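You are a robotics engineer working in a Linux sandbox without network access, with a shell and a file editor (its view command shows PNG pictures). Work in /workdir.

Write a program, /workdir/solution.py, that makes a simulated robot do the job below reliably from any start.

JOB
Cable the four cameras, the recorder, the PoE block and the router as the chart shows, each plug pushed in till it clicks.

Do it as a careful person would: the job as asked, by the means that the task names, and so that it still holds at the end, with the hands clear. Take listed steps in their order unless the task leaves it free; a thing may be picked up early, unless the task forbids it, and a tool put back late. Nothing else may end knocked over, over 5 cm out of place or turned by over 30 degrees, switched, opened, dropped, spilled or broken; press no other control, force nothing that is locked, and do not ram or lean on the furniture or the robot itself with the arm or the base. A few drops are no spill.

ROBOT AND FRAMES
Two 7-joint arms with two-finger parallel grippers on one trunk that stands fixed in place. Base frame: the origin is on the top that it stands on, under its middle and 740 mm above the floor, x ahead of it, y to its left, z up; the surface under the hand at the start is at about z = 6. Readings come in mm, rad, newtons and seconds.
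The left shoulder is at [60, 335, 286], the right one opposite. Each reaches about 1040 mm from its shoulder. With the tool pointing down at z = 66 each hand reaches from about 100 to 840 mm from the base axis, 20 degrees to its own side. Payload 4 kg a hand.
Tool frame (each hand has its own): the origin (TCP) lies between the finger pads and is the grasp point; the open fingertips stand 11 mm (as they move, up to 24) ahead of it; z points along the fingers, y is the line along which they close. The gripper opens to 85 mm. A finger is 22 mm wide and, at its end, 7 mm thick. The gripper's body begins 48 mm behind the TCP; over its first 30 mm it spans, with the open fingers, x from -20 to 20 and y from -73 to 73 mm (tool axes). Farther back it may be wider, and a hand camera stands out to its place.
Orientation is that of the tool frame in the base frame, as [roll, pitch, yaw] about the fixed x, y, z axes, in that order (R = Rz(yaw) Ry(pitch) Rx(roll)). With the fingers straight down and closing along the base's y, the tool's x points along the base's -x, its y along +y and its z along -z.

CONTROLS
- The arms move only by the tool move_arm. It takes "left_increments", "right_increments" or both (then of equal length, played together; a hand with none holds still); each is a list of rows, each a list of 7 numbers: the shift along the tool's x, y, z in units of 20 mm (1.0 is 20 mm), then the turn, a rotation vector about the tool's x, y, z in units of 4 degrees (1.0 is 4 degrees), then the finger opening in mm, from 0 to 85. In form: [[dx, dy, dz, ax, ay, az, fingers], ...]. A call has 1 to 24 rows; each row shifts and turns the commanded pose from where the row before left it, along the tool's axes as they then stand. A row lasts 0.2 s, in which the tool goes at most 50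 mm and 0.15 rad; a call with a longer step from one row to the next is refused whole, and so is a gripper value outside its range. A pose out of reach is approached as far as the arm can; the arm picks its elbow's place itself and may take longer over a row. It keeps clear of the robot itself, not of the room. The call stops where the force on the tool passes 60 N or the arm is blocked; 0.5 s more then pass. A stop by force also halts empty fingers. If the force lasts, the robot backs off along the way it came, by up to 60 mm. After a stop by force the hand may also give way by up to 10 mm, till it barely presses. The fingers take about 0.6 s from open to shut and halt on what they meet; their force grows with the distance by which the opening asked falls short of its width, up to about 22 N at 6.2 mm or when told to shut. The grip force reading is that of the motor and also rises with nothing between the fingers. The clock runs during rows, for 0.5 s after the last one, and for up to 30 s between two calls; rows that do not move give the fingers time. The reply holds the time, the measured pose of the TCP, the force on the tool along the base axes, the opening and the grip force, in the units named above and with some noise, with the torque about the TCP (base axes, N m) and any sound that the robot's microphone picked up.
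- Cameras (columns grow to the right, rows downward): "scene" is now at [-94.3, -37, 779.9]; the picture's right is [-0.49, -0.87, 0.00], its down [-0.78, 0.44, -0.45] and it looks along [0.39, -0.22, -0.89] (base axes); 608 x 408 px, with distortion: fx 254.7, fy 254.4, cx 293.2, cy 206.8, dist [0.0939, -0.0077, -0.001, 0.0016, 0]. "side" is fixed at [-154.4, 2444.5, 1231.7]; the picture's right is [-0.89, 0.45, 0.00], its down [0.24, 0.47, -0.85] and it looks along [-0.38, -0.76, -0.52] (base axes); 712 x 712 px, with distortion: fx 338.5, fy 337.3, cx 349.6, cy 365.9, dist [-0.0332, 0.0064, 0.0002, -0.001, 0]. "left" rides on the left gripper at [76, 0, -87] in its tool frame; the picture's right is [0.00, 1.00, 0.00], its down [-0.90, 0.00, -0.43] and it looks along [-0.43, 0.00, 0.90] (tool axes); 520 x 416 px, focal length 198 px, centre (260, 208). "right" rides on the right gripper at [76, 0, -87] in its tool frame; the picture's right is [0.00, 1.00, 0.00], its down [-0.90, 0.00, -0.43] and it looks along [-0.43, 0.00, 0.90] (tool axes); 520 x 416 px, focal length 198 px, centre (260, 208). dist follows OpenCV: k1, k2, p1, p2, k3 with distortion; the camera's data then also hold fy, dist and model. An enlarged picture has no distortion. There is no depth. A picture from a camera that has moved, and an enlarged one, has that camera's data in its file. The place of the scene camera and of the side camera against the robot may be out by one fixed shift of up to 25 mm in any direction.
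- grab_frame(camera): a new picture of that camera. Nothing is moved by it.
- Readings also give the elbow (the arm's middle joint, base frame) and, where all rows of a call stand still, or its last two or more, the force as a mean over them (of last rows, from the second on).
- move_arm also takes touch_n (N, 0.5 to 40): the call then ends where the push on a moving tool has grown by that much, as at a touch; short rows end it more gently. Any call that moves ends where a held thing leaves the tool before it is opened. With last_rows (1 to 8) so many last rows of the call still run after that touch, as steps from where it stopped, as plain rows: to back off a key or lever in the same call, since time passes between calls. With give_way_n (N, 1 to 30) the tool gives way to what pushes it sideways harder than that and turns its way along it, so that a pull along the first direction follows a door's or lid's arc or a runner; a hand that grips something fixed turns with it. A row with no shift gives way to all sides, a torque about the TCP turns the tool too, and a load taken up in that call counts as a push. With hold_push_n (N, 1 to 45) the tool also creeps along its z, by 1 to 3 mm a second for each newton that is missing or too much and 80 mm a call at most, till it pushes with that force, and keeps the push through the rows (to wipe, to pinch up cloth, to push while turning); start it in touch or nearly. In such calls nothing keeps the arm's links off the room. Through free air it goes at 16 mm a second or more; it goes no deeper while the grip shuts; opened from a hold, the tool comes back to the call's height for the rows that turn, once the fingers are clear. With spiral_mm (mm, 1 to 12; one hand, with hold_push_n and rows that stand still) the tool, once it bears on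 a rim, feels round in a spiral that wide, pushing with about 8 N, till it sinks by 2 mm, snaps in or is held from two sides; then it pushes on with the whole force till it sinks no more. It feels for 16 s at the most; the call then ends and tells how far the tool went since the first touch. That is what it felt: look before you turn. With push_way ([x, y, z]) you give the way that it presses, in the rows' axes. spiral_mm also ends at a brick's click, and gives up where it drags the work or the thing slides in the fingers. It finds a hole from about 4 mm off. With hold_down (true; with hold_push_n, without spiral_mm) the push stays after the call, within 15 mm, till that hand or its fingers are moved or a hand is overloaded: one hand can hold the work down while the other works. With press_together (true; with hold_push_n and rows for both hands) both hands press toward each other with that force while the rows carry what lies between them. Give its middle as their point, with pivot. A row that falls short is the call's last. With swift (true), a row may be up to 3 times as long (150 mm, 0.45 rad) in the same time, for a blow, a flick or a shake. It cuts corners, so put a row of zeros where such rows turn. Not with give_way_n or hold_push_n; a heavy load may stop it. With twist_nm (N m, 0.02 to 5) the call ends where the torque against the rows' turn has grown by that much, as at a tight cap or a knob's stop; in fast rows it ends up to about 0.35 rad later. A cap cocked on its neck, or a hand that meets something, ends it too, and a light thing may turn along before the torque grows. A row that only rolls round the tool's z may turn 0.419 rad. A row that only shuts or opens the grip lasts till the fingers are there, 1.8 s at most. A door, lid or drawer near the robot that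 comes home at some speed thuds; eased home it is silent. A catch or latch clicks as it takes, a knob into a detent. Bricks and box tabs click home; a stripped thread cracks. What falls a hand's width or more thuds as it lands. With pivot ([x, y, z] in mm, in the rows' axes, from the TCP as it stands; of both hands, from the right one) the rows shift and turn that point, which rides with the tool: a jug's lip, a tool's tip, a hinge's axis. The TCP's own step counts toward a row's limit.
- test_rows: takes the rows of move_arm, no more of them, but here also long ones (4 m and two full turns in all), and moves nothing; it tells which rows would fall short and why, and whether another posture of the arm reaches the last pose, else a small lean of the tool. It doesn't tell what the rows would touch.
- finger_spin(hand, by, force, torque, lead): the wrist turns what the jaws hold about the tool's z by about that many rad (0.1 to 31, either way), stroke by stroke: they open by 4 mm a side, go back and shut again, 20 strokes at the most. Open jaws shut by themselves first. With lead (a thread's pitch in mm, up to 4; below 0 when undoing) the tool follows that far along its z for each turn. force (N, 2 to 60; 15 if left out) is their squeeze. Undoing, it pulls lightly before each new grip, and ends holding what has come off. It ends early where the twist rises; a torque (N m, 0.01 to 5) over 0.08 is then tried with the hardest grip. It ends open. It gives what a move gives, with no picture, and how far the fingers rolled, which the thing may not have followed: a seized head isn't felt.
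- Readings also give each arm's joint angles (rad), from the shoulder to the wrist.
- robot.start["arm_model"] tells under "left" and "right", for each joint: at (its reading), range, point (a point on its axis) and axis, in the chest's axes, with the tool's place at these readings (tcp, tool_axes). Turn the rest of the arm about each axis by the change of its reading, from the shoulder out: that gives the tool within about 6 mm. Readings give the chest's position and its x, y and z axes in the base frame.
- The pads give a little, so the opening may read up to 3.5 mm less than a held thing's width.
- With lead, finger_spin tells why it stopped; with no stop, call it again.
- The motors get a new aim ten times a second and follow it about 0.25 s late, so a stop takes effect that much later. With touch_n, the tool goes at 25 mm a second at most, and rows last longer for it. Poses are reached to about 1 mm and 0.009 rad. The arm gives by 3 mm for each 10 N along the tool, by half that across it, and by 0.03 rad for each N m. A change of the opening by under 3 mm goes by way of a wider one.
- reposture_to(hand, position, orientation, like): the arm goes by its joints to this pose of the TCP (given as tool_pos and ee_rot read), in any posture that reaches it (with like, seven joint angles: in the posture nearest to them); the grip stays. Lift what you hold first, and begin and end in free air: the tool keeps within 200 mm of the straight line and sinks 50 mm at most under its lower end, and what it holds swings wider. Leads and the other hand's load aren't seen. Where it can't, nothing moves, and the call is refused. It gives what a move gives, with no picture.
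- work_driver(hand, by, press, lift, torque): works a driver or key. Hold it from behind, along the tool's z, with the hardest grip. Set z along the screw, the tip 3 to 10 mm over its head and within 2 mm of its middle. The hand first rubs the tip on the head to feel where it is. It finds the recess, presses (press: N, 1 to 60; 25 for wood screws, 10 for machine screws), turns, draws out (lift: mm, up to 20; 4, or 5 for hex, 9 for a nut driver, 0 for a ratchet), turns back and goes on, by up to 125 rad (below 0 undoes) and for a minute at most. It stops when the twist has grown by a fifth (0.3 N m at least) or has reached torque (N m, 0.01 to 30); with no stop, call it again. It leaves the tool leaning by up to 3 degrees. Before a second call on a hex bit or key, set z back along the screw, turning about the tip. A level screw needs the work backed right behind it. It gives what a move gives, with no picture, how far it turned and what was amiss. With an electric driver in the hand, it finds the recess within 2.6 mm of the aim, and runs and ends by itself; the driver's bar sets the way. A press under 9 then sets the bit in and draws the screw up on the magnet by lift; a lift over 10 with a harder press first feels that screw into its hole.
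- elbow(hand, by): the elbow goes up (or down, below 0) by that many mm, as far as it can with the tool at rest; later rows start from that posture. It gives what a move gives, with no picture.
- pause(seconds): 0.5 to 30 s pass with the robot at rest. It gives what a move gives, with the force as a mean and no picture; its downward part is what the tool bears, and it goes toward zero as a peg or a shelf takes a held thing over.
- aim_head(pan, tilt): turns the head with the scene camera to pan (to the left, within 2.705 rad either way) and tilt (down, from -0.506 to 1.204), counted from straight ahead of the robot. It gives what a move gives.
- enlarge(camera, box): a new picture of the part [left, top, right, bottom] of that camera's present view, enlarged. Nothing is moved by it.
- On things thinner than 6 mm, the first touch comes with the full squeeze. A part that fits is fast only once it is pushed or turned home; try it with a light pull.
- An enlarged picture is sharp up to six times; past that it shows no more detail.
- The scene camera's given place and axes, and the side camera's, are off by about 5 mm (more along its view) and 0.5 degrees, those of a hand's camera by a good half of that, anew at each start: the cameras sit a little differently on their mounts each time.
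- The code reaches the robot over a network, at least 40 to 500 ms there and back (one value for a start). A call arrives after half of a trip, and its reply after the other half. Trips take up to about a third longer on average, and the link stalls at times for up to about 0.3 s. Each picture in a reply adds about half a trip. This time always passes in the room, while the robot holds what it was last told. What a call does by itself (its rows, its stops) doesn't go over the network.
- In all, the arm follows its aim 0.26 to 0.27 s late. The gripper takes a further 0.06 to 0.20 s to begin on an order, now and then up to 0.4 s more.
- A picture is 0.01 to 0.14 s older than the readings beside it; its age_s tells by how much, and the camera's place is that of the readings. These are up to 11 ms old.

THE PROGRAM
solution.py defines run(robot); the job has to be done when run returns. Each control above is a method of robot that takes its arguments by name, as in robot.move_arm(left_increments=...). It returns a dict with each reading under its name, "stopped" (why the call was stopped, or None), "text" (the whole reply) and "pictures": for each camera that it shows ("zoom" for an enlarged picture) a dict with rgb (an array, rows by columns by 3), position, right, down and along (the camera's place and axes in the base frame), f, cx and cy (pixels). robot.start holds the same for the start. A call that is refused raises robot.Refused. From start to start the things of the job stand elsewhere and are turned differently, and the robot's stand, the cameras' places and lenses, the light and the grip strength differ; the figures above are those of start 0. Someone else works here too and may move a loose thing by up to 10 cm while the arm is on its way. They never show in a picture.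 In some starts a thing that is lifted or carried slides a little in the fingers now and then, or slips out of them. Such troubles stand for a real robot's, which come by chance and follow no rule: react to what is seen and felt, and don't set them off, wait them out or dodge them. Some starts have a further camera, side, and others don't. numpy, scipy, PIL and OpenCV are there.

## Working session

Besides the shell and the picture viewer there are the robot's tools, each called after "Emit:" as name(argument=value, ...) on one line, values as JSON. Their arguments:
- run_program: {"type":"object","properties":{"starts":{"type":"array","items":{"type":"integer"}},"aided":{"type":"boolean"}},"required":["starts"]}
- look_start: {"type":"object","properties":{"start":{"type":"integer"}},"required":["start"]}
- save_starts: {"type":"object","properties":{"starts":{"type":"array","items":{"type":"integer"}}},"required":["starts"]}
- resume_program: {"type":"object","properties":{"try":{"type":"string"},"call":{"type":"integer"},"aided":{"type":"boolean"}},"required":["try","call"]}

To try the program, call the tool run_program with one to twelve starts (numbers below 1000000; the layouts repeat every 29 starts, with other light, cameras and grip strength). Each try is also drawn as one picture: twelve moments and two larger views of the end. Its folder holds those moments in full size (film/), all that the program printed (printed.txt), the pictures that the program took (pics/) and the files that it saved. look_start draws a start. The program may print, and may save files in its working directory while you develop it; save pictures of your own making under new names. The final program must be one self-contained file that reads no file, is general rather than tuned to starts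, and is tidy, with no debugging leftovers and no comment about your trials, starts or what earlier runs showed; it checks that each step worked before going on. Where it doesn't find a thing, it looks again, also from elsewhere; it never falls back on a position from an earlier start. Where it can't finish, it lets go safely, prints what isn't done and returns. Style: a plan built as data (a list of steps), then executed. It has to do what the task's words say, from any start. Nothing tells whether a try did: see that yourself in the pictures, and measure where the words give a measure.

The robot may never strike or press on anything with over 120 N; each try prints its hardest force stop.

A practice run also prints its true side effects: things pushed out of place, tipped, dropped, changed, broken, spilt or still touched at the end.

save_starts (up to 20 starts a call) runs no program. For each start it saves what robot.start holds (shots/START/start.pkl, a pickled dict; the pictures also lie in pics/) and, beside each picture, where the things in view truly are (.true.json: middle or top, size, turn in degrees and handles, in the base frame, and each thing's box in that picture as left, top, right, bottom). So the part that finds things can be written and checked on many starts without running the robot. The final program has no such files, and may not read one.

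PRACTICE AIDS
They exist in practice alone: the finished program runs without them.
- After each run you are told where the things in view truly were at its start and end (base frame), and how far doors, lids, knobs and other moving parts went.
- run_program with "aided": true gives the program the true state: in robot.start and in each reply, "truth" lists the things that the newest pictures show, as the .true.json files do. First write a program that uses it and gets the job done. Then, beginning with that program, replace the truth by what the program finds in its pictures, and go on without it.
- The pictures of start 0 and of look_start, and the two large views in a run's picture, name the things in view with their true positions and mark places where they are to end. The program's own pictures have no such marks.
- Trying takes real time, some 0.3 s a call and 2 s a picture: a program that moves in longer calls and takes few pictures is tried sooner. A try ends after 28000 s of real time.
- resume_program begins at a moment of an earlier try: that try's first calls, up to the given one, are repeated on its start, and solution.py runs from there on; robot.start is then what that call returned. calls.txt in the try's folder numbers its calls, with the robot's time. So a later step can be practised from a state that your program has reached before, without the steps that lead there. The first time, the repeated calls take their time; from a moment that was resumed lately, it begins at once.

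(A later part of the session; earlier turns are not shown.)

```bash
cd /workdir && cat src/g_job.py
```

```text
# ---------------------------------------------------------------- the job

# The chart: each lead's colour and its two ports, the left one first.
CHART = {'white': ('camera A', 'recorder PoE 1'),
         'red': ('camera B', 'recorder PoE 2'),
         'orange': ('camera C', 'recorder PoE 3'),
         'black': ('recorder LAN', 'router 1'),
         'purple': ('router 2', 'PoE block uplink'),
         'pink': ('PoE block 1', 'camera D')}

HOLDER_LEAN = -33              # the hand that holds a socket leans away from the one that brings the plug
SOCKET_PLACE = (12, 88, SOCKET_AXIS)
SOCKET_LIFT = 14


def plug_hold(lean):
    """The hand's pose in a plug's frame: as low as the bench allows, and just clear of a port's face."""
    front = min(3.5 + max(lean, 0) / 10, 7.5 + 29 * np.tan(np.radians(lean)))
    return tips_at((front - 11 * np.cos(np.radians(lean)), 0, -4.2), lean, 13)


def tips_at(point, lean, width):
    """The hand's pose when its fingers, shut on that width, end over the point and reach down to it."""
    return hand_at(point, 0, lean).moved(z=11 * abs(np.sin(np.radians(lean)))).ahead(z=-fingertips(width))


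def carried(start, goal, swing, height):
    """A plug's way from the bench, turning by swing, and down to the goal."""
    parts = np.linspace(0, 1, 2 + int(abs(swing) / 60))
    return [Pose.at(start.p + (goal.p - start.p) * u, start.heading + swing * u).at_height(height) for u in parts] + [goal]


class Cell:
    """The robot, and what it last reported."""

    def __init__(self, robot):
        self.robot, self.reply, self.row, self.clicks = robot, robot.start, None, 0
        LOG[:] = [self]  #dev
        self.left, self.right = Arm(self, 'left'), Arm(self, 'right')
        self.left.other, self.right.other = self.right, self.left

    def call(self, control, **arguments):
        reply = getattr(self.robot, control)(**arguments)
        self.n = getattr(self, "n", 0) + 1  #dev
        if control != 'enlarge':
            self.reply = reply
        extra = {k: v for k, v in reply.items() if k not in self.robot.start}  #dev
        if extra: note('   extra', extra)  #dev
        self.clicks += any('snap' in str(value) for key, value in reply.items() if 'sound' in key or 'heard' in key)
        return reply


class Job:
    def __init__(self, robot):
        self.cell = Cell(robot)
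        self.seated = {}      # port: the pose of the plug in it
        self.last_seen = {}   # colour: where along the row its lead last lay

    @property
    def row(self):
        return self.cell.row

    def port(self, name):
        return self.row * Pose(PORTS.get(name, SOCKET_PLACE))

    def arms_for(self, y):
        """Both arms, the one that is nearer to that y first."""
        return sorted((self.cell.left, self.cell.right), key=lambda arm: -arm.side * y - 90 * (not arm.parked))

    # ------------------------------------------------------------ getting to know the bench

    def learn(self):
        arms = self.cell.left, self.cell.right
        self.cell.row, score = find_row([arm.view(self.cell.robot.start['pictures'][arm.name]) for arm in arms])
        note('row', self.row, score)  #dev
        for arm in arms:
            arm.other.park()
            arm.learn_camera()
        arm.travel(arm.pose.at_height(200), hand_at(self.row([-60, -250, 260]), 0, 25)); keep(arm.look(self.row([240, -250, 170]), 600), 'chart')  #dev

    def survey(self, y):
        """Looks down on the bench in front of the row, about that y along it."""
        middle = self.row([-130, np.clip(y, -430, 110), 0])
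        arm = self.arms_for(middle[1])[0]
        arm.other.park()
        arm.travel(arm.pose.at_height(max(arm.pose.p[2], 150)), hand_at(middle + (45, 0, 290)), opening=85)
        view = arm.look(middle, 500)
        keep(view, 'survey')  #dev
        return Scene(view, self.row, middle[:2] - (190, 250), middle[:2] + (190, 250), 1.0)

    def loose_plugs(self, scene, colour):
        seated = [self.seated[port] for port in CHART[colour] if port in self.seated]
        return [plug for plug in scene.plugs(colour) if all(np.linalg.norm((plug.p - other.p)[:2]) > 25 for other in seated)]

    def find_plug(self, colour, port):
        """The scene, and the loose plug in it that is to go into the port."""
        side = 1 if port == CHART[colour][0] else -1
        wanted = 2 - sum(end in self.seated for end in CHART[colour])
        y, best = self.last_seen.get(colour, 0), None
        for centre in [y, *sorted((110, -160, -430), key=lambda tile: abs(tile - y))]:
            scene = self.survey(centre)
            plugs = self.loose_plugs(scene, colour)[:wanted]
            note('plugs', colour, [self.row.inverse() * plug for plug in plugs])  #dev
            if plugs:
                self.last_seen[colour] = self.row.inverse()(np.mean([plug.p for plug in plugs], 0))[1]
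                return scene, max(plugs, key=lambda plug: side * plug.p[1])
        raise Trouble(f'no loose {colour} plug was found')

    # ------------------------------------------------------------ picking a plug up

    def looks_at(self, plug, lean):
        """The hand's poses for a look from above and one from behind."""
        return [hand_at(plug.level()([55, 0, 0]), plug.heading, min(lean, 0)).at_height(128),
                (plug.level() * plug_hold(lean)).moved(z=45)]

    def inspect(self, arm, plug, colour, lean, then):
        """Looks closely at a plug; gives the scene around it, its pose, and whether its latch is up."""
        above, behind = self.looks_at(plug, lean)
        arm.other.park()
        arm.travel(arm.pose.at_height(max(arm.pose.p[2], 150)), above.at_height(150), above, then=[behind, *then], opening=28)
        views = [arm.look(plug([-20, 0, 0]), 210)]
        keep(views[0], 'above_' + colour, guess=(plug.p, plug.R))  #dev
        middle = plug([-20, 0, 0])[:2]
        scene = Scene(views[0], self.row, middle - 85, middle + 85, 0.5)
        near = [pose for pose in self.loose_plugs(scene, colour) if np.linalg.norm(pose.p - plug.p) < 30]
        if not near:
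            raise Trouble(f'the {colour} plug is no longer where it was seen')
        plug = near[0]
        arm.move(self.looks_at(plug, lean)[1], rest=1)
        views.append(arm.look(plug.p, 90))
        keep(views[1], 'behind_' + colour, guess=(plug.p, plug.R))  #dev
        pattern = plug_pattern(colour, 1.2)
        plug, score = pattern.fit(views, plug.moved(z=3), (5, 4, 6, 15, 15, 8), (1.5, 0.7))
        plug, share = pattern.refine(views, plug, plug, (5, 5, 5, 10, 10, 10))
        latch = with_latch(Pattern(), 1.2).scores(views, plug, np.zeros((1, 6)), 0.7)[0]
        note('inspect', colour, self.row.inverse() * plug, score, share, latch)  #dev
        return scene, plug, latch > 0.25

    def free_opening(self, scene, pose, lean, half_width):
        """The widest opening at which the fingers come down beside the pose on nothing, or None."""
        x = pose.inverse()(self.tips(pose, lean))[0] + np.array([-12.5, 12.5])
        for opening in (28, 23, 19):
            lane = opening / 2 + 8
            cover = [scene.covered(pose, x, y) for y in ((half_width, lane), (-lane, -half_width))]
            note('   cover', opening, cover)  #dev
            if sum(cover) < 8:
                return opening
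        return None

    def tips(self, pose, lean):
        return (pose * plug_hold(lean))([0, 0, fingertips(13)])

    def grasp(self, arm, hand, opening):
        """Comes down to the pose and shuts the fingers; gives the width of what they hold."""
        arm.move(hand.moved(z=18), opening=opening)
        arm.settle(hand.moved(z=12))
        if not arm.nudge(hand, force=3, mm=3):
            if arm.pose.p[2] > hand.p[2] + 6:
                raise Trouble("something lay in the fingers' way")
            arm.move(arm.pose.moved(z=0.7))
        width = arm.grip(0, 5)
        note('grasp', arm.name, width, arm.pose.p - hand.p, arm.reading('contact_force'))  #dev
        return width

    def see_held(self, arm, colour, views):
        """Measures how the plug sits in the fingers; tells whether it showed well, with its latch up."""
        pattern, expected = held_pattern(colour), arm.pose * arm.load
        expected = arm.pose * Pose(arm.load.p * (1, 0, 1), hand_at((0, 0, 0), 0, self.lean_of(arm.load)).R.T)
        pose, score = pattern.fit(views, expected, (7, 1.5, 2, 0, 12, 3), (1.2, 0.6))
        pose, share = pattern.refine(views, pose, expected, (3, 1, 1.5, 1, 8, 2))
        note('held', colour, expected.inverse() * pose, score, share)  #dev
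        arm.load = arm.pose.inverse() * pose
        return share > 0.5

    def lean_of(self, load):
        return np.degrees(np.arctan2(load.R[2, 0], -load.R[0, 0]))

    def let_go(self, arm, width=13):
        arm.grip(width + 9)
        arm.load = None
        arm.nudge(arm.pose.moved(x=-1, z=30), force=8)

    def swing_to(self, plug, colour, port):
        """How far the plug is to turn on its way, so that its lead ends without a loop."""
        swing = wrapped(self.row.heading - plug.heading)
        anchor = next((self.seated[end] for end in CHART[colour] if end in self.seated), None)
        if anchor is None:
            return swing
        bent = 90 if plug.p[1] > anchor.p[1] else 270
        return (0 if port == CHART[colour][0] else 360) - (bent + wrapped(plug.heading - self.row.heading - bent))

    def way_to(self, plug, colour, port):
        anchored = any(end in self.seated for end in CHART[colour])
        goal = self.port(port).ahead(-TIP - 10)
        if port in SOCKETS:
            goal = goal.ahead(-90, -40, 50)
        return carried(plug.level(), goal, self.swing_to(plug, colour, port), 70 if anchored else 110)

    def choose(self, plug, way, arms, leans):
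        """An arm and a lean with which the plug can be picked up and taken that way."""
        for lean in leans:
            for arm in arms:
                if arm.can([*self.looks_at(plug, lean), *(pose * plug_hold(lean) for pose in (plug.level(), *way))]):
                    return arm, lean
        return None, None

    def fetch(self, colour, port):
        """Picks up a plug, latch up, and brings it before the port; gives the arm that holds it."""
        for _ in range(5):
            wide, plug = self.find_plug(colour, port)
            way = self.way_to(plug, colour, port)
            arms = self.arms_for((plug.p[1] + way[-1].p[1]) / 2)
            if port in SOCKETS:
                arm, lean = self.choose(plug, [*way, self.port(port).ahead(-TIP, 0, SOCKET_LIFT)], [self.cell.right], (25,))
            else:
                arm, lean = self.choose(plug, way, arms, (5, -8, 18))
            direct = arm is not None
            if not direct:
                arm, lean = self.choose(plug, [], self.arms_for(plug.p[1]), (0, -12, 15, -25, 28))
            if arm is None:
                raise Trouble(f'no hand reaches the {colour} plug')
            note('choice', arm.name, lean, direct, 'swing', self.swing_to(plug, colour, port))  #dev
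            then = [pose * plug_hold(lean) for pose in (plug.level(), *way * direct)]
            scene, plug, upright = self.inspect(arm, plug, colour, lean, then)
            opening = self.free_opening(scene, plug.level(), lean, 8.5)
            if direct and upright and opening:
                hand = plug.level().at_height(max(plug.p[2] - 0.7, 5) if plug.p[2] > 7 else 5) * plug_hold(lean)
                width = self.grasp(arm, hand, opening)
                arm.load = arm.pose.inverse() * plug.at_height(plug.p[2] if plug.p[2] > 7 else 5)
                if not 11.8 < width < 15.5 or not arm.nudge(arm.pose.moved(z=25), force=8):
                    raise Trouble(f'the {colour} plug was not gripped well')
                view = arm.look((arm.pose * arm.load).p, 75)
                keep(view, 'held_' + colour, load=(arm.load.p, arm.load.R))  #dev
                if not self.see_held(arm, colour, [view]):
                    raise Trouble(f'the {colour} plug does not sit well in the fingers')
                if not arm.nudge(*(pose * arm.load.inverse() for pose in self.way_to(plug, colour, port)), force=9):
                    raise Trouble(f'the {colour} plug did not get to {port}')
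                return arm
            note('RELAY', 'direct', direct, 'upright', upright, 'opening', opening)  #dev
            self.relay(arm, lean, wide, scene, plug, colour, port, upright, opening)
        raise Trouble(f'the {colour} plug could not be picked up')

    def relay(self, arm, lean, wide, scene, plug, colour, port, upright, opening):
        """Moves a plug to a clear place, where it can be picked up better."""
        hold, width = plug_hold(lean), 13
        if not opening:
            for place in scene.trace(colour, plug)[2:]:
                if scene.covered(place, (-13, 13), (4.5, 16)) + scene.covered(place, (-13, 13), (-16, -4.5)) < 8:
                    hold, width, opening = plug.level().at_height(5).inverse() * place.at_height(0) * tips_at((0, 0, 0.8), lean, 5), 5, 16
                    break
            else:
                hold, opening = hold.moved(z=5.5), 21
        start = plug.level().at_height(5)
        for spot in self.clear_spots(wide, plug, colour, port):
            way = carried(start, spot, wrapped(spot.heading - start.heading), 60)
            route = [pose * hold for pose in (start.moved(z=45), start, *way)]
            if arm.can(route):
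                break
        else:
            raise Trouble(f'there is no clear place for the {colour} plug')
        note('relay', width, opening, 'to', self.row.inverse() * spot)  #dev
        arm.travel(route[0], then=route[1:])
        if self.grasp(arm, route[1], opening) < 3:
            raise Trouble(f'the {colour} lead was not gripped')
        arm.load = hold.inverse()
        if not arm.nudge(*route[2:-1], route[-1].moved(z=10), force=9):
            raise Trouble(f'the {colour} lead is caught')
        arm.nudge(route[-1].moved(z=0.5), force=3, mm=3)
        self.let_go(arm, width)
        self.last_seen[colour] = self.row.inverse()(spot.p)[1]

    def clear_spots(self, scene, plug, colour, port):
        """Poses at which a plug would lie free, the best for its way to the port first."""
        room = ndimage.distance_transform_edt(~scene.taken(but=colour) & scene.open) * scene.plan.grain
        goal, swing = self.port(port).ahead(-90), self.swing_to(plug, colour, port)
        anchors = [self.seated[end]([-60, 0, 0]) for end in CHART[colour] if end in self.seated]
        spots = []
        for point in scene.plan.points[::12, ::12].reshape(-1, 3):
            if -200 < self.row.inverse()(point)[0] < -55 and all(np.linalg.norm(point - anchor) < 230 for anchor in anchors):
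                for part in (1, 0.7, 0.4):
                    spot = Pose.at(point, plug.heading + np.clip(swing * part, -130, 130))
                    clear = scene.value(room, spot(np.outer([-35, -20, -5, 10, 20], X))).min()
                    spots.append((min(clear, 30) - np.linalg.norm(point - goal.p) / 20 + 4 * part, spot))
        chosen = []
        for _, spot in sorted(spots, key=lambda entry: -entry[0]):
            if all(np.linalg.norm(spot.p - other.p) + abs(wrapped(spot.heading - other.heading)) > 40 for other in chosen):
                chosen.append(spot)
                if len(chosen) == 12:
                    break
        return chosen

    # ------------------------------------------------------------ plugging in

    def push_in(self, arm, port):
        """Pushes the held plug into the port till it clicks, and tries it with a light pull."""
        def hand(depth, y=0.0, z=0.0):
            return port.ahead(depth - TIP, y, z) * arm.load.inverse()

        def depth():
            return (port.inverse() * arm.pose * arm.load)([TIP, 0, 0])[0]

        for y, z in ((0, 0), (0, -1), (0, 1), (1, 0), (-1, 0), (0, -2), (0, 2)):
            clicks = self.cell.clicks
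            arm.settle(hand(-3, y, z))
            arm.nudge(hand(SEATED + 4, y, z), force=7, mm=1.5)
            note('pushed', (y, z), depth(), arm.reading('contact_force'), 'clicks', self.cell.clicks - clicks, (port.inverse() * arm.pose * arm.load))  #dev
            if depth() > SEATED - 4:
                home = arm.pose
                arm.move(hand(depth() - 1.5, y, z), mm=1)
                held = not arm.nudge(hand(SEATED - 7, y, z), force=4, mm=1)
                note('pulled', held, depth(), arm.reading('contact_force'))  #dev
                if held:
                    arm.move(hand(SEATED, y, z), mm=1)
                    return
        raise Trouble('the plug did not click')

    def connect(self, colour, name):
        if name in SOCKETS:
            return self.connect_socket(colour, name)
        arm, port = self.fetch(colour, name), self.port(name)
        arm.settle(port.ahead(-TIP - 10) * arm.load.inverse())
        view = arm.look(port([-22, 0, 0]), 85)
        keep(view, 'port_' + colour, load=(arm.load.p, arm.load.R), port=(port.p, port.R))  #dev
        if not self.see_held(arm, colour, [view]):
            raise Trouble(f'the {colour} plug has slipped')
        seen, score = OPENING.fit([view], port, (0, 2, 2, 0, 0, 0), (1.0, 0.6))
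        note('opening', port.inverse() * seen, score)  #dev
        self.push_in(arm, port)
        self.let_go(arm)
        self.seated[name] = port.ahead(SEATED - TIP)
        self.last_seen[colour] = PORTS[name][1] + (-130 if name == CHART[colour][0] else 130)

    # ------------------------------------------------------------ the loose sockets

    def find_socket(self, name):
        """The socket's pose, and those of both sockets by their letters."""
        arm = self.cell.left
        arm.other.park()
        for x, y, heading in ((95, 90, 0), (60, 130, -25), (60, 40, 25)):
            arm.travel(arm.pose.at_height(max(arm.pose.p[2], 190)), hand_at(self.row([x, y, 190]), heading), opening=85)
            view = arm.look(self.row([80, 90, 20]), 300)
            keep(view, 'sockets')  #dev
            sockets = find_sockets(view, self.row)
            if SOCKETS[name] in sockets:
                return view, sockets
        raise Trouble(f'the socket of {name} was not found')

    def lay_out(self, name):
        """Draws a socket forward, to where both hands have room at it."""
        arm = self.cell.left
        for _ in range(4):
            view, sockets = self.find_socket(name)
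            socket = sockets.pop(SOCKETS[name])
            others = [self.row.inverse()(other.p) for other in sockets.values()]
            y = max((88, 76, 102), key=lambda y: min([45] + [abs(y - other[1]) for other in others if other[0] < 60]))
            goal = self.row * Pose((SOCKET_PLACE[0], y, SOCKET_AXIS))
            off = goal.inverse() * socket
            if abs(off.p[0]) < 14 and abs(off.p[1]) < 8 and abs(off.heading) < 15:
                return socket
            for lean in (15, 25, 5, 32):
                hold = tips_at((12, 0, 6 - SOCKET_AXIS), lean, 21)
                route = [pose * hold for pose in (socket.moved(z=45), socket, socket.moved(z=35), goal.moved(z=30), goal)]
                if arm.can(route):
                    break
            arm.travel(route[0].at_height(150), route[0], then=route[1:], opening=40)
            views = [view, arm.look(socket(LABEL), 90)]
            keep(views[1], 'socket')  #dev
            socket, score = SOCKET.fit(views, socket, (6, 4, 8, 15, 15, 10), (1.5, 0.8))
            note('socket near', self.row.inverse() * socket, score, 'lean', lean)  #dev
            if score < 0.4:
                continue
            socket = socket.level().at_height(max(socket.p[2], SOCKET_AXIS))
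            if not 18 < self.grasp(arm, socket * hold, 34) < 24:
                raise Trouble(f'the socket of {name} was not gripped')
            arm.load = hold.inverse()
            if arm.nudge(*route[2:4], force=10):
                arm.nudge(route[4], force=3, mm=3)
            else:
                arm.nudge(arm.pose.at_height(route[4].p[2]), force=3, mm=3)
            self.let_go(arm, 21)
        raise Trouble(f'the socket of {name} could not be drawn forward')

    def connect_socket(self, colour, name):
        socket, holder = self.lay_out(name), self.cell.left
        arm = self.fetch(colour, name)
        hold = tips_at((17, 0, 1 - SOCKET_AXIS), HOLDER_LEAN, 21)
        over = socket.moved(x=-10, z=45) * hold
        holder.travel(over.at_height(200), over, then=[socket * hold], opening=34)
        view = holder.look(socket(LABEL), 110)
        keep(view, 'socket_over')  #dev
        socket, score = SOCKET.fit([view], socket, (12, 12, 0, 0, 0, 15), (2.5, 1.5, 0.8))
        note('socket over', self.row.inverse() * socket, score)  #dev
        if score < 0.45 or not 18 < self.grasp(holder, socket * hold, 32) < 24:
            raise Trouble(f'the socket of {name} was not gripped')
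        holder.load = Pose((holder.pose.inverse() * socket).p * (1, 0, 1), hold.R.T)
        port = Pose.at(socket.p + SOCKET_LIFT * Z, self.row.heading)
        holder.nudge(port * holder.load.inverse(), force=8)
        port = holder.pose * holder.load
        arm.nudge(port.ahead(-TIP - 30, 0, 5) * arm.load.inverse(), port.ahead(-TIP - 10) * arm.load.inverse(), force=8)
        arm.settle(port.ahead(-TIP - 10) * arm.load.inverse())
        views = [hand.look(port([-15, 0, 0]), 85) for hand in (arm, holder)]
        for view in views: keep(view, 'join_' + colour, load=(arm.load.p, arm.load.R), port=(port.p, port.R))  #dev
        if not self.see_held(arm, colour, views):
            raise Trouble(f'the {colour} plug has slipped')
        port = holder.pose * holder.load
        seen, score = SOCKET.fit(views[1:], port, (4, 1.5, 0, 0, 0, 3), (1.2, 0.7))
        note('socket held', port.inverse() * seen, score)  #dev
        self.push_in(arm, seen)
        self.let_go(holder, 23)
        holder.move(holder.pose.moved(z=90))
        rest = self.row * Pose((16, 46 if SOCKETS[name] == 'C' else 110, SOCKET_AXIS))
        arm.nudge(rest.ahead(SEATED - TIP, 0, SOCKET_LIFT) * arm.load.inverse(), force=6)
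        arm.nudge(arm.pose.moved(z=-SOCKET_LIFT), force=3, mm=3)
        self.seated[name] = arm.pose * arm.load
        self.let_go(arm)
        self.last_seen[colour] = -80

    # ------------------------------------------------------------ the plan

    def recover(self):
        """Puts down what the hands hold, and lifts them clear."""
        for arm in (self.cell.right, self.cell.left):
            if arm.load is not None:
                plug = arm.pose * arm.load
                if arm is self.cell.right or plug.p[0] < self.row.p[0]:
                    arm.nudge(arm.pose.moved(x=min(0, self.row.p[0] - 60 - plug.p[0])), force=6)
                arm.nudge(arm.pose.moved(z=min(0, 7 - plug.p[2])), force=3, mm=10)
            if arm.pose.p[2] < 100:
                self.let_go(arm, max(13, float(arm.reading('opening'))))

    def make_plan(self):
        """The steps: leads that lie on top come first, and of each the end that moves away from the other."""
        breaks = {}
        for y in (-430, -160, 110):
            scene = self.survey(y)
            for colour in CHART:
                plugs, pieces = scene.plugs(colour)[:2], scene.pieces(colour)
                if plugs:
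                    place = self.row.inverse()(np.mean([plug.p for plug in plugs], 0))[1]
                    rank = (-len(plugs), abs(place - y))
                    if colour not in breaks or rank < breaks[colour][0]:
                        breaks[colour], self.last_seen[colour] = (rank, len(pieces)), place
        note('breaks', breaks, self.last_seen)  #dev
        steps = []
        for colour in sorted(CHART, key=lambda colour: breaks.get(colour, (0, 9))[1]):
            ports = CHART[colour]
            between = np.mean([PORTS.get(port, SOCKET_PLACE)[1] for port in ports])
            steps += [(colour, port) for port in ports[::1 if between > self.last_seen.get(colour, 0) else -1]]
        return steps


def run(robot):
    job = Job(robot)
    job.learn()
    steps = job.make_plan()
    note('PLAN', steps)  #dev
    for _ in range(1):
        for colour, port in steps:
            for _ in range(2):
                if port not in job.seated:
                    note('STEP', colour, port, 'call', getattr(job.cell, 'n', 0))  #dev
                    try:
                        job.connect(colour, port)
                    except Trouble as trouble:
                        note('TROUBLE', trouble)  #dev
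                        job.recover()
    for y in (-430, -160, 110): job.survey(y)  #dev
    for arm in (job.cell.left, job.cell.right):
        arm.park()
    missing = [f'{colour} to {port}' for colour, port in steps if port not in job.seated]
    print('not done: ' + ', '.join(missing) if missing else 'all plugs are in')
```

```bash
cd /workdir && cat dev/b.sh dev/off.py dev/wh.py dev/pm.py dev/fake.py dev/lint.py; ls; ls runs | tail -30
```

```text
#!/bin/bash
cd /workdir; dev/build.sh src/e_scene.py src/g_job.py "$@" && python3 dev/lint.py
import sys,pickle,glob,json,os
sys.path.insert(0,'/workdir')
import numpy as np
np.set_printoptions(precision=2,suppress=True,linewidth=170)
src=''.join(open(f'/workdir/src/{p}.py').read() for p in os.environ.get('PARTS','a_base b_pattern c_things c_plugs c_sockets d_arm').split())
exec(compile(src,'parts','exec'))
def note(*a): 
    if VERB[0]: print(*a)
VERB=[False]
def load(f,corr=None,opening=85,**k):
    d=pickle.load(open(f,'rb'))
    v=View(d['pic'],d.get('opening',opening),corr if corr is not None else Pose(*d['corr']),d.get('shift',np.zeros(3))); v.d=d; v.name=f
    if d.get('row') is not None: v.row=Pose(*d['row'])
    return v
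from PIL import Image, ImageDraw
def cal_run(r,h,row):
    vs=[load(f'/workdir/runs/{r}/{h}_cal{i}.pkl',Pose()) for i in range(4)]
    px=[find_marks(v,row) for v in vs]
    def un(x): return Pose(x[:3],Rotation.from_rotvec(np.radians(x[3:6])).as_matrix()),Pose.at([*x[6:8],x[9]],x[8])
    def mis(x):
        c,P=un(x); out=[x[:3]/3,x[3:6]/.3,x[9:]/1.5]
        for v,p in zip(vs,px):
            v.camera=v.given*c; out.append((v.project(P(RECORDER_MARKS))-p).ravel()/.15)
        return np.concatenate(out)
    return un(least_squares(mis,[0]*6+[*row.p[:2],0,0]).x)
def patch(v,frame,o,ex,ey,w,h,res,step=5,label=''):
    """ortho patch; o = local point at top-left, ex/ey unit local directions"""
    i,j=np.meshgrid(np.arange(int(w/res)),np.arange(int(h/res)))
    o,ex,ey=map(lambda a:np.array(a,float),(o,ex,ey))
    P=frame(o+i[...,None]*res*ex+j[...,None]*res*ey)
    I=Image.fromarray(v.sample(v.rgb,P)); d=ImageDraw.Draw(I)
    for t in np.arange(-1000,1000,1.0):
        u=(t-o@np.abs(ex))*ex.sum()/res
        if 0<=u<I.width:
            d.line([u,0,u,3 if t%step else 8],fill=(255,0,0))
            if t%step==0: d.text((u+2,8),'%g'%t,fill=(255,0,0))
        u=(t-o@np.abs(ey))*ey.sum()/res
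        if 0<=u<I.height:
            d.line([0,u,3 if t%step else 8,u],fill=(255,0,0))
            if t%step==0: d.text((10,u-5),'%g'%t,fill=(255,0,0))
    d.text((30,I.height-12),label,fill=(0,255,0))
    return np.array(I)
def sheet(ims,cols,out='/workdir/v/a.png'):
    h=max(i.shape[0] for i in ims); w=max(i.shape[1] for i in ims)
    W=np.zeros((h*((len(ims)+cols-1)//cols),w*cols,3),np.uint8)
    for j,i in enumerate(ims): W[j//cols*h:j//cols*h+i.shape[0],j%cols*w:j%cols*w+i.shape[1]]=i
    Image.fromarray(W).save(out); print(W.shape)
exec(compile(open('/workdir/src/e_scene.py').read(),'scene','exec'))
PAL={'white':(255,255,255),'black':(0,255,0),'red':(255,0,0),'orange':(255,160,0),'pink':(255,150,220),'purple':(120,0,255)}
def draw(sc,scale=1,label=''):
    im=sc.view.sample(sc.view.rgb,sc.plan.points); m=np.full_like(im,70); m[~sc.open]=30
    for c,k in sc.masks.items(): m[k]=PAL[c]
    o=np.hstack([im[::-1,::-1],m[::-1,::-1]]); I=Image.fromarray(cv2.resize(o,None,fx=scale,fy=scale,interpolation=cv2.INTER_AREA)); ImageDraw.Draw(I).text((2,2),label,fill=(255,255,0)); return np.array(I)
def whole(files,scale=1.0,label=''):
    vs=[load(f) for f in files]; row=vs[0].row
    pl=Plan(row.p[:2]+(-330,-650),row.p[:2]+(90,330),5,1/scale); out=np.zeros(pl.points.shape,np.uint8); best=np.full(pl.points.shape[:2],1e9)
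    for v in vs:
        d=np.abs(pl.points[...,1]-v.camera.p[1])+1e6*~v.shows(pl.points); k=(d<best)&(d<1e6); out[k]=v.sample(v.rgb,pl.points)[k]; best[k]=d[k]
    I=Image.fromarray(out[::-1,::-1]); ImageDraw.Draw(I).text((2,2),label,fill=(255,255,0)); return np.array(I)
exec(open('/workdir/dev/off.py').read())
# usage: wh.py scale cols which(first|last|both) runs...
ims=[]
for r in sys.argv[4:]:
    fs=sorted(glob.glob(f'{r}/*survey.pkl'))
    if sys.argv[3]!='last': ims.append(whole(fs[:3],float(sys.argv[1]),r))
    if sys.argv[3]!='first': ims.append(whole(fs[-3:],float(sys.argv[1]),r))
sheet(ims,int(sys.argv[2]))
import sys,pickle,os
from PIL import Image, ImageDraw
# usage: pm.py out cols scale pkl...
out,cols,sc=sys.argv[1],int(sys.argv[2]),float(sys.argv[3])
ims=[]
for f in sys.argv[4:]:
    d=pickle.load(open(f,'rb'))
    i=Image.fromarray(d['pic']['rgb']).rotate(180); i=i.resize((int(i.width*sc),int(i.height*sc)),Image.LANCZOS)
    ImageDraw.Draw(i).text((3,3),f.split('/')[-2].split('_')[-1]+' '+os.path.basename(f)[:-4],fill=(255,255,0)); ims.append(i)
w=max(i.width for i in ims);h=max(i.height for i in ims)
W=Image.new('RGB',(w*cols,h*((len(ims)+cols-1)//cols)))
for j,i in enumerate(ims): W.paste(i,((j%cols)*w,(j//cols)*h))
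W.save(out); print(W.size)
exec(open('/workdir/dev/off.py').read())
ROWS={k:(364 if k in(6,10,12,13,17,21) else 414, -48 if k in(6,16) else 3 if k in(1,4,5,17,20) else 103 if k in(11,13,15,21,24) else 154 if k in (9,19,23) else 53) for k in range(29)}
class Fake:
    class Refused(Exception): pass
    def __init__(s,k):
        s.start=dict(pickle.load(open(f'/workdir/shots/{k}/start.pkl','rb'))); s.r=dict(s.start); s.r['stopped']=None
        s.ch={h:Chain(s.start['arm_model'][h],np.array(s.start['chest position'])) for h in('left','right')}
        for h in s.ch: s.put(h,np.array(s.r[h+'_joint angles']))
        s.rep=0
    def put(s,h,q):
        t=s.ch[h].forward(q)[2]; s.r[h+'_joint angles']=q; s.r[h+'_tool_pos']=t.p; s.r[h+'_ee_rot']=Rotation.from_matrix(t.R).as_euler('xyz')
    def move_arm(s,**a):
        for h in s.ch:
            if h+'_increments' in a:
                q=s.r[h+'_joint angles']; t=s.ch[h].forward(q)[2]; route=[]
                for r in a[h+'_increments']:
                    t=t*Pose(np.array(r[:3])*20,Rotation.from_rotvec(np.radians(np.array(r[3:6])*4)).as_matrix()); route.append(t); s.r['time']+=.2
                for q,*_ in s.ch[h].follow(q,route): pass
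                s.put(h,q)
        return dict(s.r)
    def reposture_to(s,hand,position,orientation,like):
        s.r['time']+=3+3*np.abs(np.array(like)-s.r[hand+'_joint angles']).max(); s.rep+=1
        s.put(hand,np.array(like)); return dict(s.r)
class FCell:
    def __init__(s,k):
        s.robot=Fake(k); s.reply=dict(s.robot.r); s.row=Pose.at((*ROWS[k],0))
        s.left,s.right=Arm(s,'left'),Arm(s,'right'); s.left.other,s.right.other=s.right,s.left
    def call(s,c,**a):
        s.reply=getattr(s.robot,c)(**a); return s.reply
def why(a,states,other):
    worst={}
    for q,points,tool,miss in states:
        body=balls(points,tool); c=a.cell.row.inverse()(body[2:,:3])[:,None]
        g=np.linalg.norm(np.maximum(np.maximum(OBSTACLES[:,:3]-c,c-OBSTACLES[:,3:6]),0),axis=2)-body[2:,3:]-OBSTACLES[:,6]; H=len(HAND_BALLS)
        jl=200*np.minimum(q-a.chain.low,a.chain.high-q)-5
        d={'mast':gap_between(body[2:],MAST_BALLS)-10,'other':gap_between(body[2:],np.vstack([other,a.other.pedestal()]))-10,'own':gap_between(body[-H-4:],a.pedestal())-10,'miss':40-10*miss,'j%d'%(jl.argmin()+1):jl.min(),'link-ob%d'%g[:-H].min(0).argmin():g[:-H].min()-20,'hand-ob%d'%g[-H:].min(0).argmin():g[-H:].min()+10}
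        for k,v in d.items(): worst[k]=min(worst.get(k,99),v)
    return {k:round(v) for k,v in worst.items() if v<20}
import ast,builtins,sys
src=open('/workdir/solution.py').read(); t=ast.parse(src)
names=set(dir(builtins))
for n in ast.walk(t):
    if isinstance(n,(ast.FunctionDef,ast.ClassDef)): names.add(n.name)
    if isinstance(n,ast.arg): names.add(n.arg)
    if isinstance(n,ast.Name) and isinstance(n.ctx,ast.Store): names.add(n.id)
    if isinstance(n,(ast.Import,ast.ImportFrom)): names|={(a.asname or a.name).split('.')[0] for a in n.names}
    if isinstance(n,ast.ExceptHandler) and n.name: names.add(n.name)
used={n.id for n in ast.walk(t) if isinstance(n,ast.Name) and isinstance(n.ctx,ast.Load)}
print('undefined',used-names)
attrs={n.attr for n in ast.walk(t) if isinstance(n,ast.Attribute)}
defs={n.name for n in ast.walk(t) if isinstance(n,(ast.FunctionDef,ast.ClassDef))}
print('unused defs',{d for d in defs if d not in used|attrs and not d.startswith('__')}-{'run'})
stored={n.attr for n in ast.walk(t) if isinstance(n,ast.Attribute) and isinstance(n.ctx,ast.Store)}
print('unknown self/arm attrs',{n.attr for n in ast.walk(t) if isinstance(n,ast.Attribute) and isinstance(n.value,ast.Name) and n.value.id in('self','arm','holder','job','scene','view','plug','port','socket')}-defs-stored)
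top={x.id for n in t.body if isinstance(n,ast.Assign) for tt in n.targets for x in ast.walk(tt) if isinstance(x,ast.Name)}
print('unused globals',top-used)
__pycache__
dev
pics
runs
shots
solution.py
src
start0
v
003_start0
004_start0
005_start0
006_start0
006_start1
006_start3
006_start4
007_start0
007_start4
007_start6
007_start9
008_start0
008_start6
009_start0
009_start6
009_start9
010_start0
010_start35
010_start9
011_start0
012_start0
013_start0
013_start13
013_start2
013_start6
014_start0
015_start0
016_start0
```

View /workdir/start0/pics/000_scene.png

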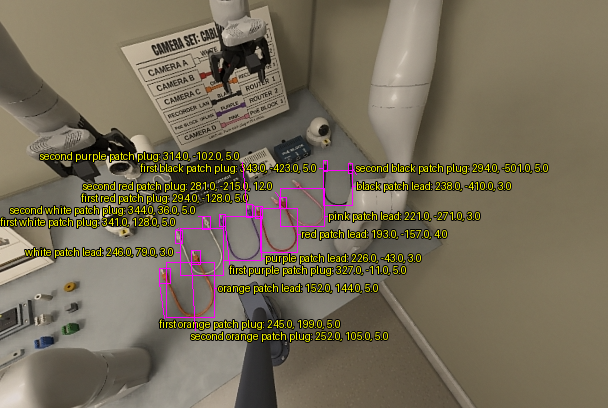

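```bash
cd /workdir && grep -v "travel\|extra\|marks\|calibration" runs/013_start0/log.txt | cut -c1-190 | head -150
```

```text
   0.0 row <414.0 53.2 0.0 | 0.3 -0.0 0.0> 0.46
  41.6    reposture right [-0.99, 0.38, -1.99, 2.23, 0.87, 1.0, 1.69] 2 37.75
  50.1    reposture right [-1.61, 0.36, -1.79, 1.94, -2.78, -1.3, -0.3] 2 37.75
  67.7    reposture right [-0.3, 0.4, -1.36, 1.75, -2.74, -1.32, -1.14] 2 37.75
  87.3 breaks {'white': ((-2, np.float64(81.09935244444804)), 6), 'red': ((-2, np.float64(64.81063527288225)), 2), 'black': ((-2, np.float64(84.98137663695854)), 7), 'pink': ((-2, np.float64
  87.3 PLAN [('purple', 'PoE block uplink'), ('purple', 'router 2'), ('red', 'camera B'), ('red', 'recorder PoE 2'), ('orange', 'recorder PoE 3'), ('orange', 'camera C'), ('pink', 'camera D'
  87.3 STEP purple PoE block uplink call 42
  96.1 plugs purple [<-100.3 -154.8 5.0 | -7.6 -0.0 0.0>, <-87.7 -64.3 5.0 | -9.2 -0.0 0.0>]
  96.1 choice right 5 True swing 7.64
 104.3 inspect purple <-100.4 -154.9 3.9 | -8.0 0.4 0.6> 0.73 0.76 0.68
 104.3    cover 28 [np.float32(0.0), np.float32(10.781118)]
 104.3    cover 23 [np.float32(0.0), np.float32(0.81457675)]
 112.6    stopped right stopped in row 5 (right hand): the force on the tool changed by as much as was asked; the commanded pose now lies on the row's line, as far along as t <305.9 -100.1 2
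 115.8 grasp right 13.6 [-0.57, 1.08, 2.25] [-0.4, -0.6, 0.2]
 117.6 held purple <-1.7 -0.4 0.1 | 0.6 0.1 0.1> 0.67 1.0
 138.5 held purple <0.3 -0.1 0.6 | 0.3 -0.0 0.3> 0.74 0.98
 138.5 opening <0.0 0.1 0.1 | 0.0 -0.0 0.0> 0.73
 145.2    stopped right stopped in row 7 (right hand): the force on the tool changed by as much as was asked; the commanded pose now lies on the row's line, as far along as t <383.1 -312.3 3
 145.2 pushed (0, 0) -1.04 [-1.3, -0.3, 0.1] clicks 0 <-23.3 0.3 -1.3 | 0.4 0.2 -0.2>
 150.7    stopped right stopped in row 5 (right hand): the force on the tool changed by as much as was asked; the commanded pose now lies on the row's line, as far along as t <383.0 -312.3 3
 150.7 pushed (0, -1) -1.23 [-0.4, -0.2, -0.5] clicks 0 <-23.5 0.5 -2.2 | -0.1 0.4 0.3>
 156.4    stopped right stopped in row 7 (right hand): the force on the tool changed by as much as was asked; the commanded pose now lies on the row's line, as far along as t <383.4 -313.1 3
 156.4 pushed (0, 1) -0.9 [0.4, 0.1, 0.2] clicks 0 <-23.2 -0.4 1.2 | 0.2 0.6 0.1>
 162.2    stopped right stopped in row 7 (right hand): the force on the tool changed by as much as was asked; the commanded pose now lies on the row's line, as far along as t <383.3 -311.6 3
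 162.2 pushed (1, 0) -1.14 [-1.8, -0.9, -0.7] clicks 0 <-23.4 1.1 -1.1 | 0.3 1.0 -0.0>
 166.6    stopped right stopped in row 6 (right hand): the force on the tool changed by as much as was asked; the commanded pose now lies on the row's line, as far along as t <383.3 -313.5 3
 166.6 pushed (-1, 0) -0.87 [-1.3, 0.3, -0.8] clicks 0 <-23.2 -0.9 1.3 | -0.2 0.3 -0.1>
 172.4    stopped right stopped in row 7 (right hand): the force on the tool changed by as much as was asked; the commanded pose now lies on the row's line, as far along as t <383.1 -312.8 3
 172.4 pushed (0, -2) -1.13 [-0.7, 0.5, -0.2] clicks 0 <-23.4 -0.1 -4.2 | 0.2 0.4 0.1>
 178.0    stopped right stopped in row 6 (right hand): the force on the tool changed by as much as was asked; the commanded pose now lies on the row's line, as far along as t <383.1 -313.4 4
 178.0 pushed (0, 2) -1.05 [-0.6, 0.1, 0.7] clicks 0 <-23.3 -0.8 1.4 | -0.2 0.2 -0.1>
 178.0 TROUBLE the plug did not click
 185.5 STEP purple PoE block uplink call 94
 188.8 plugs purple [<-97.0 -192.6 5.0 | 38.0 -0.0 0.0>]
 188.8 choice right 5 True swing -38.05
 197.1 inspect purple <-97.8 -191.6 10.5 | 35.6 3.0 1.5> 0.72 0.73 0.65
 197.1    cover 28 [np.float32(0.0), np.float32(40.467716)]
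 197.1    cover 23 [np.float32(0.0), np.float32(26.225616)]
 197.1    cover 19 [np.float32(0.0), np.float32(17.141857)]
 197.1 RELAY direct True upright True opening None
 197.1 TROUBLE there is no clear place for the purple plug
 203.1 STEP purple router 2 call 102
 205.7 plugs purple [<-96.3 -191.3 5.0 | 36.0 -0.0 0.0>, <-57.0 -362.4 5.0 | 0.8 -0.0 0.0>]
 205.7 choice right 5 True swing -35.96
 213.7 inspect purple <-97.9 -191.6 10.4 | 35.6 3.1 1.1> 0.72 0.75 0.66
 213.7    cover 28 [np.float32(0.0), np.float32(40.271362)]
 213.7    cover 23 [np.float32(0.0), np.float32(28.344501)]
 213.7    cover 19 [np.float32(0.0), np.float32(19.794758)]
 213.7 RELAY direct True upright True opening None
 213.7 TROUBLE there is no clear place for the purple plug
 219.5 STEP purple router 2 call 110
 222.2 plugs purple [<-57.1 -363.2 5.0 | -1.5 -0.0 0.0>, <-96.2 -190.4 5.0 | 34.8 -0.0 0.0>]
 222.2 choice right 5 True swing -34.79
 230.4 inspect purple <-97.8 -191.4 10.2 | 35.7 3.0 2.0> 0.71 0.63 0.65
 230.4    cover 28 [np.float32(0.0), np.float32(44.829033)]
 230.4    cover 23 [np.float32(0.0), np.float32(27.926308)]
 230.4    cover 19 [np.float32(0.0), np.float32(20.259005)]
 230.4 RELAY direct True upright True opening None
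 230.4 TROUBLE there is no clear place for the purple plug
 236.3 STEP red camera B call 118
 243.8 socket <112.3 80.0 8.6 | 0.2 -0.0 0.0> 0.76
 243.8 letter 5.460000038146973 4.159999847412109 5.429999828338623
 243.8    reposture left [-0.25, 0.61, -0.92, 1.69, 0.53, 1.12, 2.75] 2 37.75
 249.3 socket <13.9 130.6 8.6 | -6.7 -0.0 0.0> 0.76
 249.3 letter 5.53000020980835 4.309999942779541 4.369999885559082
 249.3 socket <112.5 79.8 8.6 | 0.5 -0.0 0.0> 0.75
 249.3 letter 5.480000019073486 4.139999866485596 5.449999809265137
 252.6 socket near <13.7 131.0 8.9 | -6.5 1.2 1.1> 0.79 lean 15
 262.6 grasp left 21.3 [0.15, 1.92, -0.37] [0.3, -0.5, 0.1]
 269.8    stopped left stopped in row 11 (left hand): the force on the tool changed by as much as was asked; the commanded pose now lies on the row's line, as far along as t <432.1 141.3 31.
 276.1 socket <16.0 85.3 8.6 | 14.1 -0.0 0.0> 0.75
 276.1 letter 5.53000020980835 4.449999809265137 4.46999979019165
 276.1 socket <112.5 80.1 8.6 | 0.1 -0.0 0.0> 0.77
 276.1 letter 5.400000095367432 4.019999980926514 5.400000095367432
 283.3 plugs red [<-132.9 -271.2 5.0 | -9.1 -0.0 0.0>, <-128.4 -205.8 5.0 | -21.5 -0.0 0.0>]
 283.3 choice right 0 False swing 21.46
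 290.6 inspect red <-123.5 -209.4 8.3 | -24.0 1.8 -4.6> 0.5 0.53 0.46
 290.6    cover 28 [np.float32(2.9123192), np.float32(81.26306)]
 290.6    cover 23 [np.float32(2.9123192), np.float32(63.404503)]
 290.6    cover 19 [np.float32(2.9123192), np.float32(51.951797)]
 290.6 RELAY direct False upright True opening None
 290.6 relay 5 16 to <-79.9 -66.8 5.0 | -0.0 -0.0 0.0>
 302.9 grasp right 4.5 [0.13, -0.96, -0.05] [-0.6, -0.4, -0.6]
 321.0 plugs red [<-131.1 -231.4 5.0 | -36.6 -0.0 0.0>, <-78.3 -108.6 5.0 | -19.7 -0.0 0.0>]
 321.0 choice right 25 True swing 19.69
 329.1 inspect red <-74.6 -109.0 4.2 | -17.8 1.4 0.6> 0.67 0.64 0.7
 329.1    cover 28 [np.float32(21.303318), np.float32(47.3518)]
 329.1    cover 23 [np.float32(21.303318), np.float32(38.96074)]
 329.1    cover 19 [np.float32(21.303318), np.float32(38.96074)]
 329.1 RELAY direct True upright True opening None
 329.1 relay 5 16 to <-79.9 115.1 5.0 | -0.0 -0.0 0.0>
 341.4 grasp right 4.5 [-1.12, -0.1, 1.19] [-0.6, -0.1, -0.3]
 359.7    reposture right [-1.3, 0.32, -1.69, 1.61, -2.82, -1.57, -1.79] 2 37.75
 373.0 plugs red [<-125.8 -50.0 5.0 | -29.7 -0.0 0.0>, <-82.5 105.9 5.0 | -3.8 -0.0 0.0>]
 373.0 choice right 25 True swing 3.84
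 385.3 inspect red <-77.4 106.5 3.9 | -2.7 0.5 -1.2> 0.65 0.67 0.65
 385.3    cover 28 [np.float32(26.139277), np.float32(38.880245)]
 385.3    cover 23 [np.float32(26.139275), np.float32(34.26535)]
 385.3    cover 19 [np.float32(26.139275), np.float32(34.26535)]
 385.3 RELAY direct True upright True opening None
 385.3 relay 5 16 to <-80.1 28.0 5.0 | -0.0 -0.0 0.0>
 397.3 grasp right 4.5 [0.22, 0.08, 0.69] [-0.2, 1.2, 1.2]
 410.6    reposture right [-1.3, 0.32, -1.69, 1.61, -2.82, -1.57, -1.09] 2 37.75
 423.2 plugs red [<-84.0 26.8 5.0 | -6.7 -0.0 0.0>, <-107.3 -40.5 5.0 | 3.2 -0.0 0.0>]
 423.2 choice right 25 True swing 6.67
 435.9 inspect red <-82.7 27.6 3.8 | -6.2 2.2 0.6> 0.74 0.77 0.69
 435.9    cover 28 [np.float32(0.0), np.float32(162.62827)]
 435.9    cover 23 [np.float32(0.0), np.float32(153.41083)]
 435.9    cover 19 [np.float32(0.0), np.float32(136.32828)]
 435.9 RELAY direct True upright True opening None
 435.9 relay 5 16 to <-79.9 113.9 5.0 | -0.0 -0.0 0.0>
 447.2 grasp right 4.4 [-0.43, -0.21, 1.09] [0.2, -0.4, 0.9]
 460.8    reposture right [-1.3, 0.32, -1.69, 1.61, -2.82, -1.57, -1.79] 2 37.75
 473.8 plugs red [<-112.2 -57.5 5.0 | -31.9 -0.0 0.0>, <-77.0 113.0 5.0 | 4.7 -0.0 0.0>]
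 473.8 choice right 25 True swing -4.68
 486.4 inspect red <-76.1 113.7 4.4 | 4.8 1.7 -1.1> 0.69 0.73 0.58
 486.4    cover 28 [np.float32(0.0), np.float32(4.5417843)]
 495.7 grasp right 13.1 [-0.6, -0.1, 0.83] [0.3, 0.3, 0.9]
 497.6 held red <-2.2 0.1 -0.2 | 0.2 -1.2 0.2> 0.47 0.48
 497.6 TROUBLE the red plug does not sit well in the fingers
 505.0 STEP red camera B call 238
 513.4 socket <16.1 85.2 8.6 | 14.4 -0.0 0.0> 0.75
 513.4 letter 5.460000038146973 4.349999904632568 4.440000057220459
 513.4 socket <112.5 80.0 8.6 | 0.1 -0.0 0.0> 0.77
 513.4 letter 5.300000190734863 4.03000020980835 5.309999942779541
 516.4 plugs red [<-111.9 -55.8 5.0 | -31.4 -0.0 0.0>, <-77.8 112.4 5.0 | 4.1 -0.0 0.0>]
 516.4 choice right 25 True swing -4.11
 521.8    reposture right [0.6, 1.0, -0.95, 1.11, -2.37, -1.37, -1.36] 3 21.53
 535.2 inspect red <-76.9 113.3 4.3 | 4.8 1.7 -1.2> 0.7 0.7 0.58
 535.2    cover 28 [np.float32(0.0), np.float32(8.101495)]
 535.2    cover 23 [np.float32(0.0), np.float32(3.2996979)]
 545.2 grasp right 13.6 [0.36, 0.88, -0.37] [0.7, -0.4, -0.3]
 547.0 held red <-1.8 0.2 -0.2 | 0.5 -0.9 0.1> 0.47 0.54
 556.5 TROUBLE the left arm has no room for its way
 564.9 STEP red recorder PoE 2 call 264
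 564.9    reposture right [-1.3, 0.32, -1.69, 1.61, -2.82, -1.57, -1.79] 2 37.75
 578.0 plugs red [<-109.7 46.4 5.0 | -3.7 -0.0 0.0>, <-108.1 -38.5 5.0 | 1.0 -0.0 0.0>]
 578.0 choice left 5 True swing -1.0
 585.8 inspect red <-108.3 -37.3 13.3 | 0.2 -0.7 6.7> 0.74 0.66 0.72
 585.8    cover 28 [np.float32(98.11405), np.float32(37.919773)]
 585.8    cover 23 [np.float32(35.807594), np.float32(29.220722)]
 585.8    cover 19 [np.float32(27.628181), np.float32(29.220722)]
 585.8 RELAY direct True upright True opening None
 585.8 relay 13 21 to <-91.9 114.3 5.0 | 0.0 -0.0 0.0>
 598.2 grasp left 13.3 [-0.39, -0.99, 0.95] [-0.9, 0.6, 4.6]
 616.8 plugs red [<-112.9 72.1 5.0 | -17.5 -0.0 0.0>, <-158.7 41.5 5.0 | -86.6 -0.0 0.0>]
 616.8 choice left 5 True swing 86.63
 625.9 inspect red <-156.8 35.0 11.6 | -85.0 2.5 -2.8> 0.68 0.65 0.75
 625.9    cover 28 [np.float32(15.196145), np.float32(30.230381)]
 625.9    cover 23 [np.float32(15.196145), np.float32(25.800098)]
```

```bash
cd /workdir && python3 dev/wh.py 0.8 2 first runs/013_start0 runs/013_start2 runs/013_start6 runs/013_start13; ls runs/013_start0 | head -30; ls runs/013_start*/*chart*
```

```text
(672, 1568, 3)
001_left_cal.pkl
002_left_cal.pkl
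003_left_cal.pkl
004_left_cal.pkl
005_left_cal.pkl
006_right_cal.pkl
007_right_cal.pkl
008_right_cal.pkl
009_right_cal.pkl
010_right_cal.pkl
011_chart.pkl
012_survey.pkl
013_survey.pkl
014_survey.pkl
015_survey.pkl
016_above_purple.pkl
017_behind_purple.pkl
018_held_purple.pkl
019_port_purple.pkl
020_survey.pkl
021_above_purple.pkl
022_behind_purple.pkl
023_survey.pkl
024_above_purple.pkl
025_behind_purple.pkl
026_survey.pkl
027_above_purple.pkl
028_behind_purple.pkl
029_sockets.pkl
030_sockets.pkl
runs/013_start0/011_chart.pkl
runs/013_start13/011_chart.pkl
runs/013_start2/011_chart.pkl
runs/013_start6/011_chart.pkl
```

View /workdir/v/a.png

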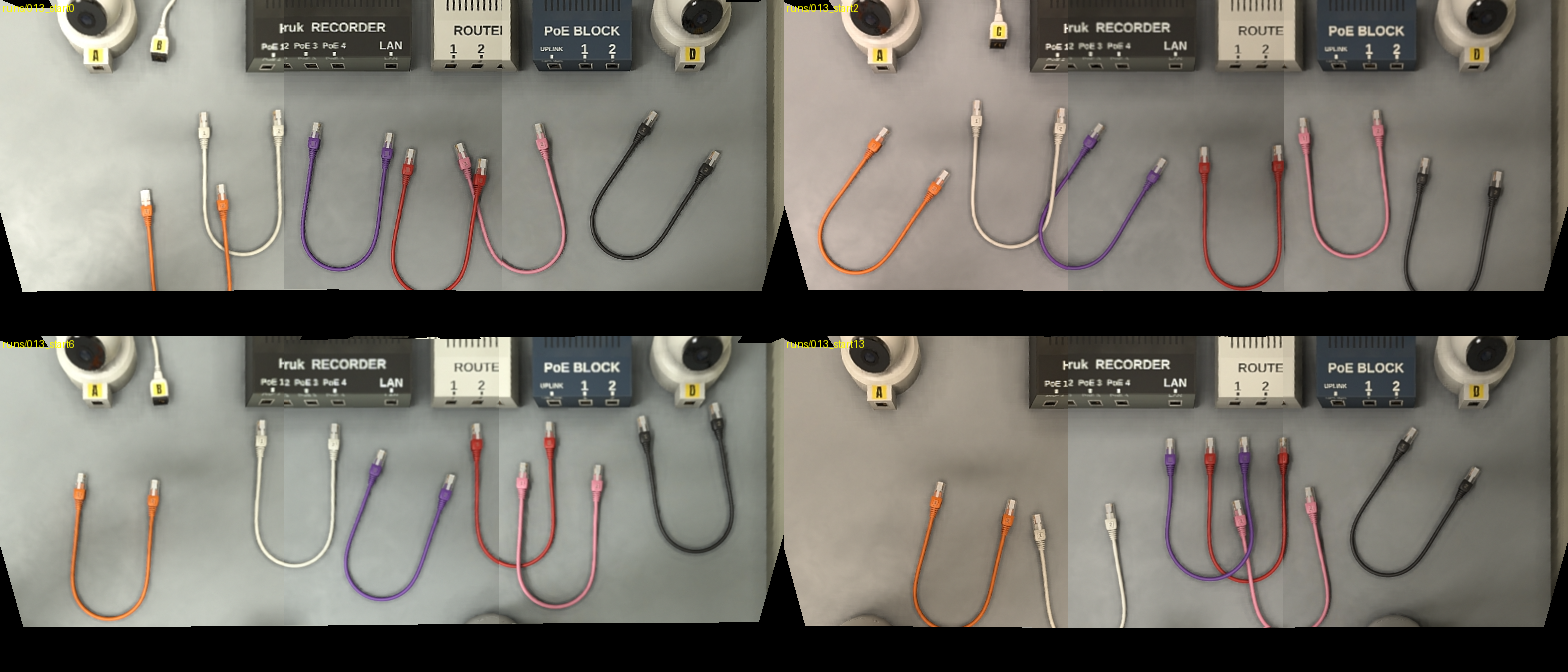

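```bash
cd /workdir && python3 dev/pm.py v/b.png 2 1.3 runs/013_start*/011_chart.pkl
```

```text
(1352, 1080)
```

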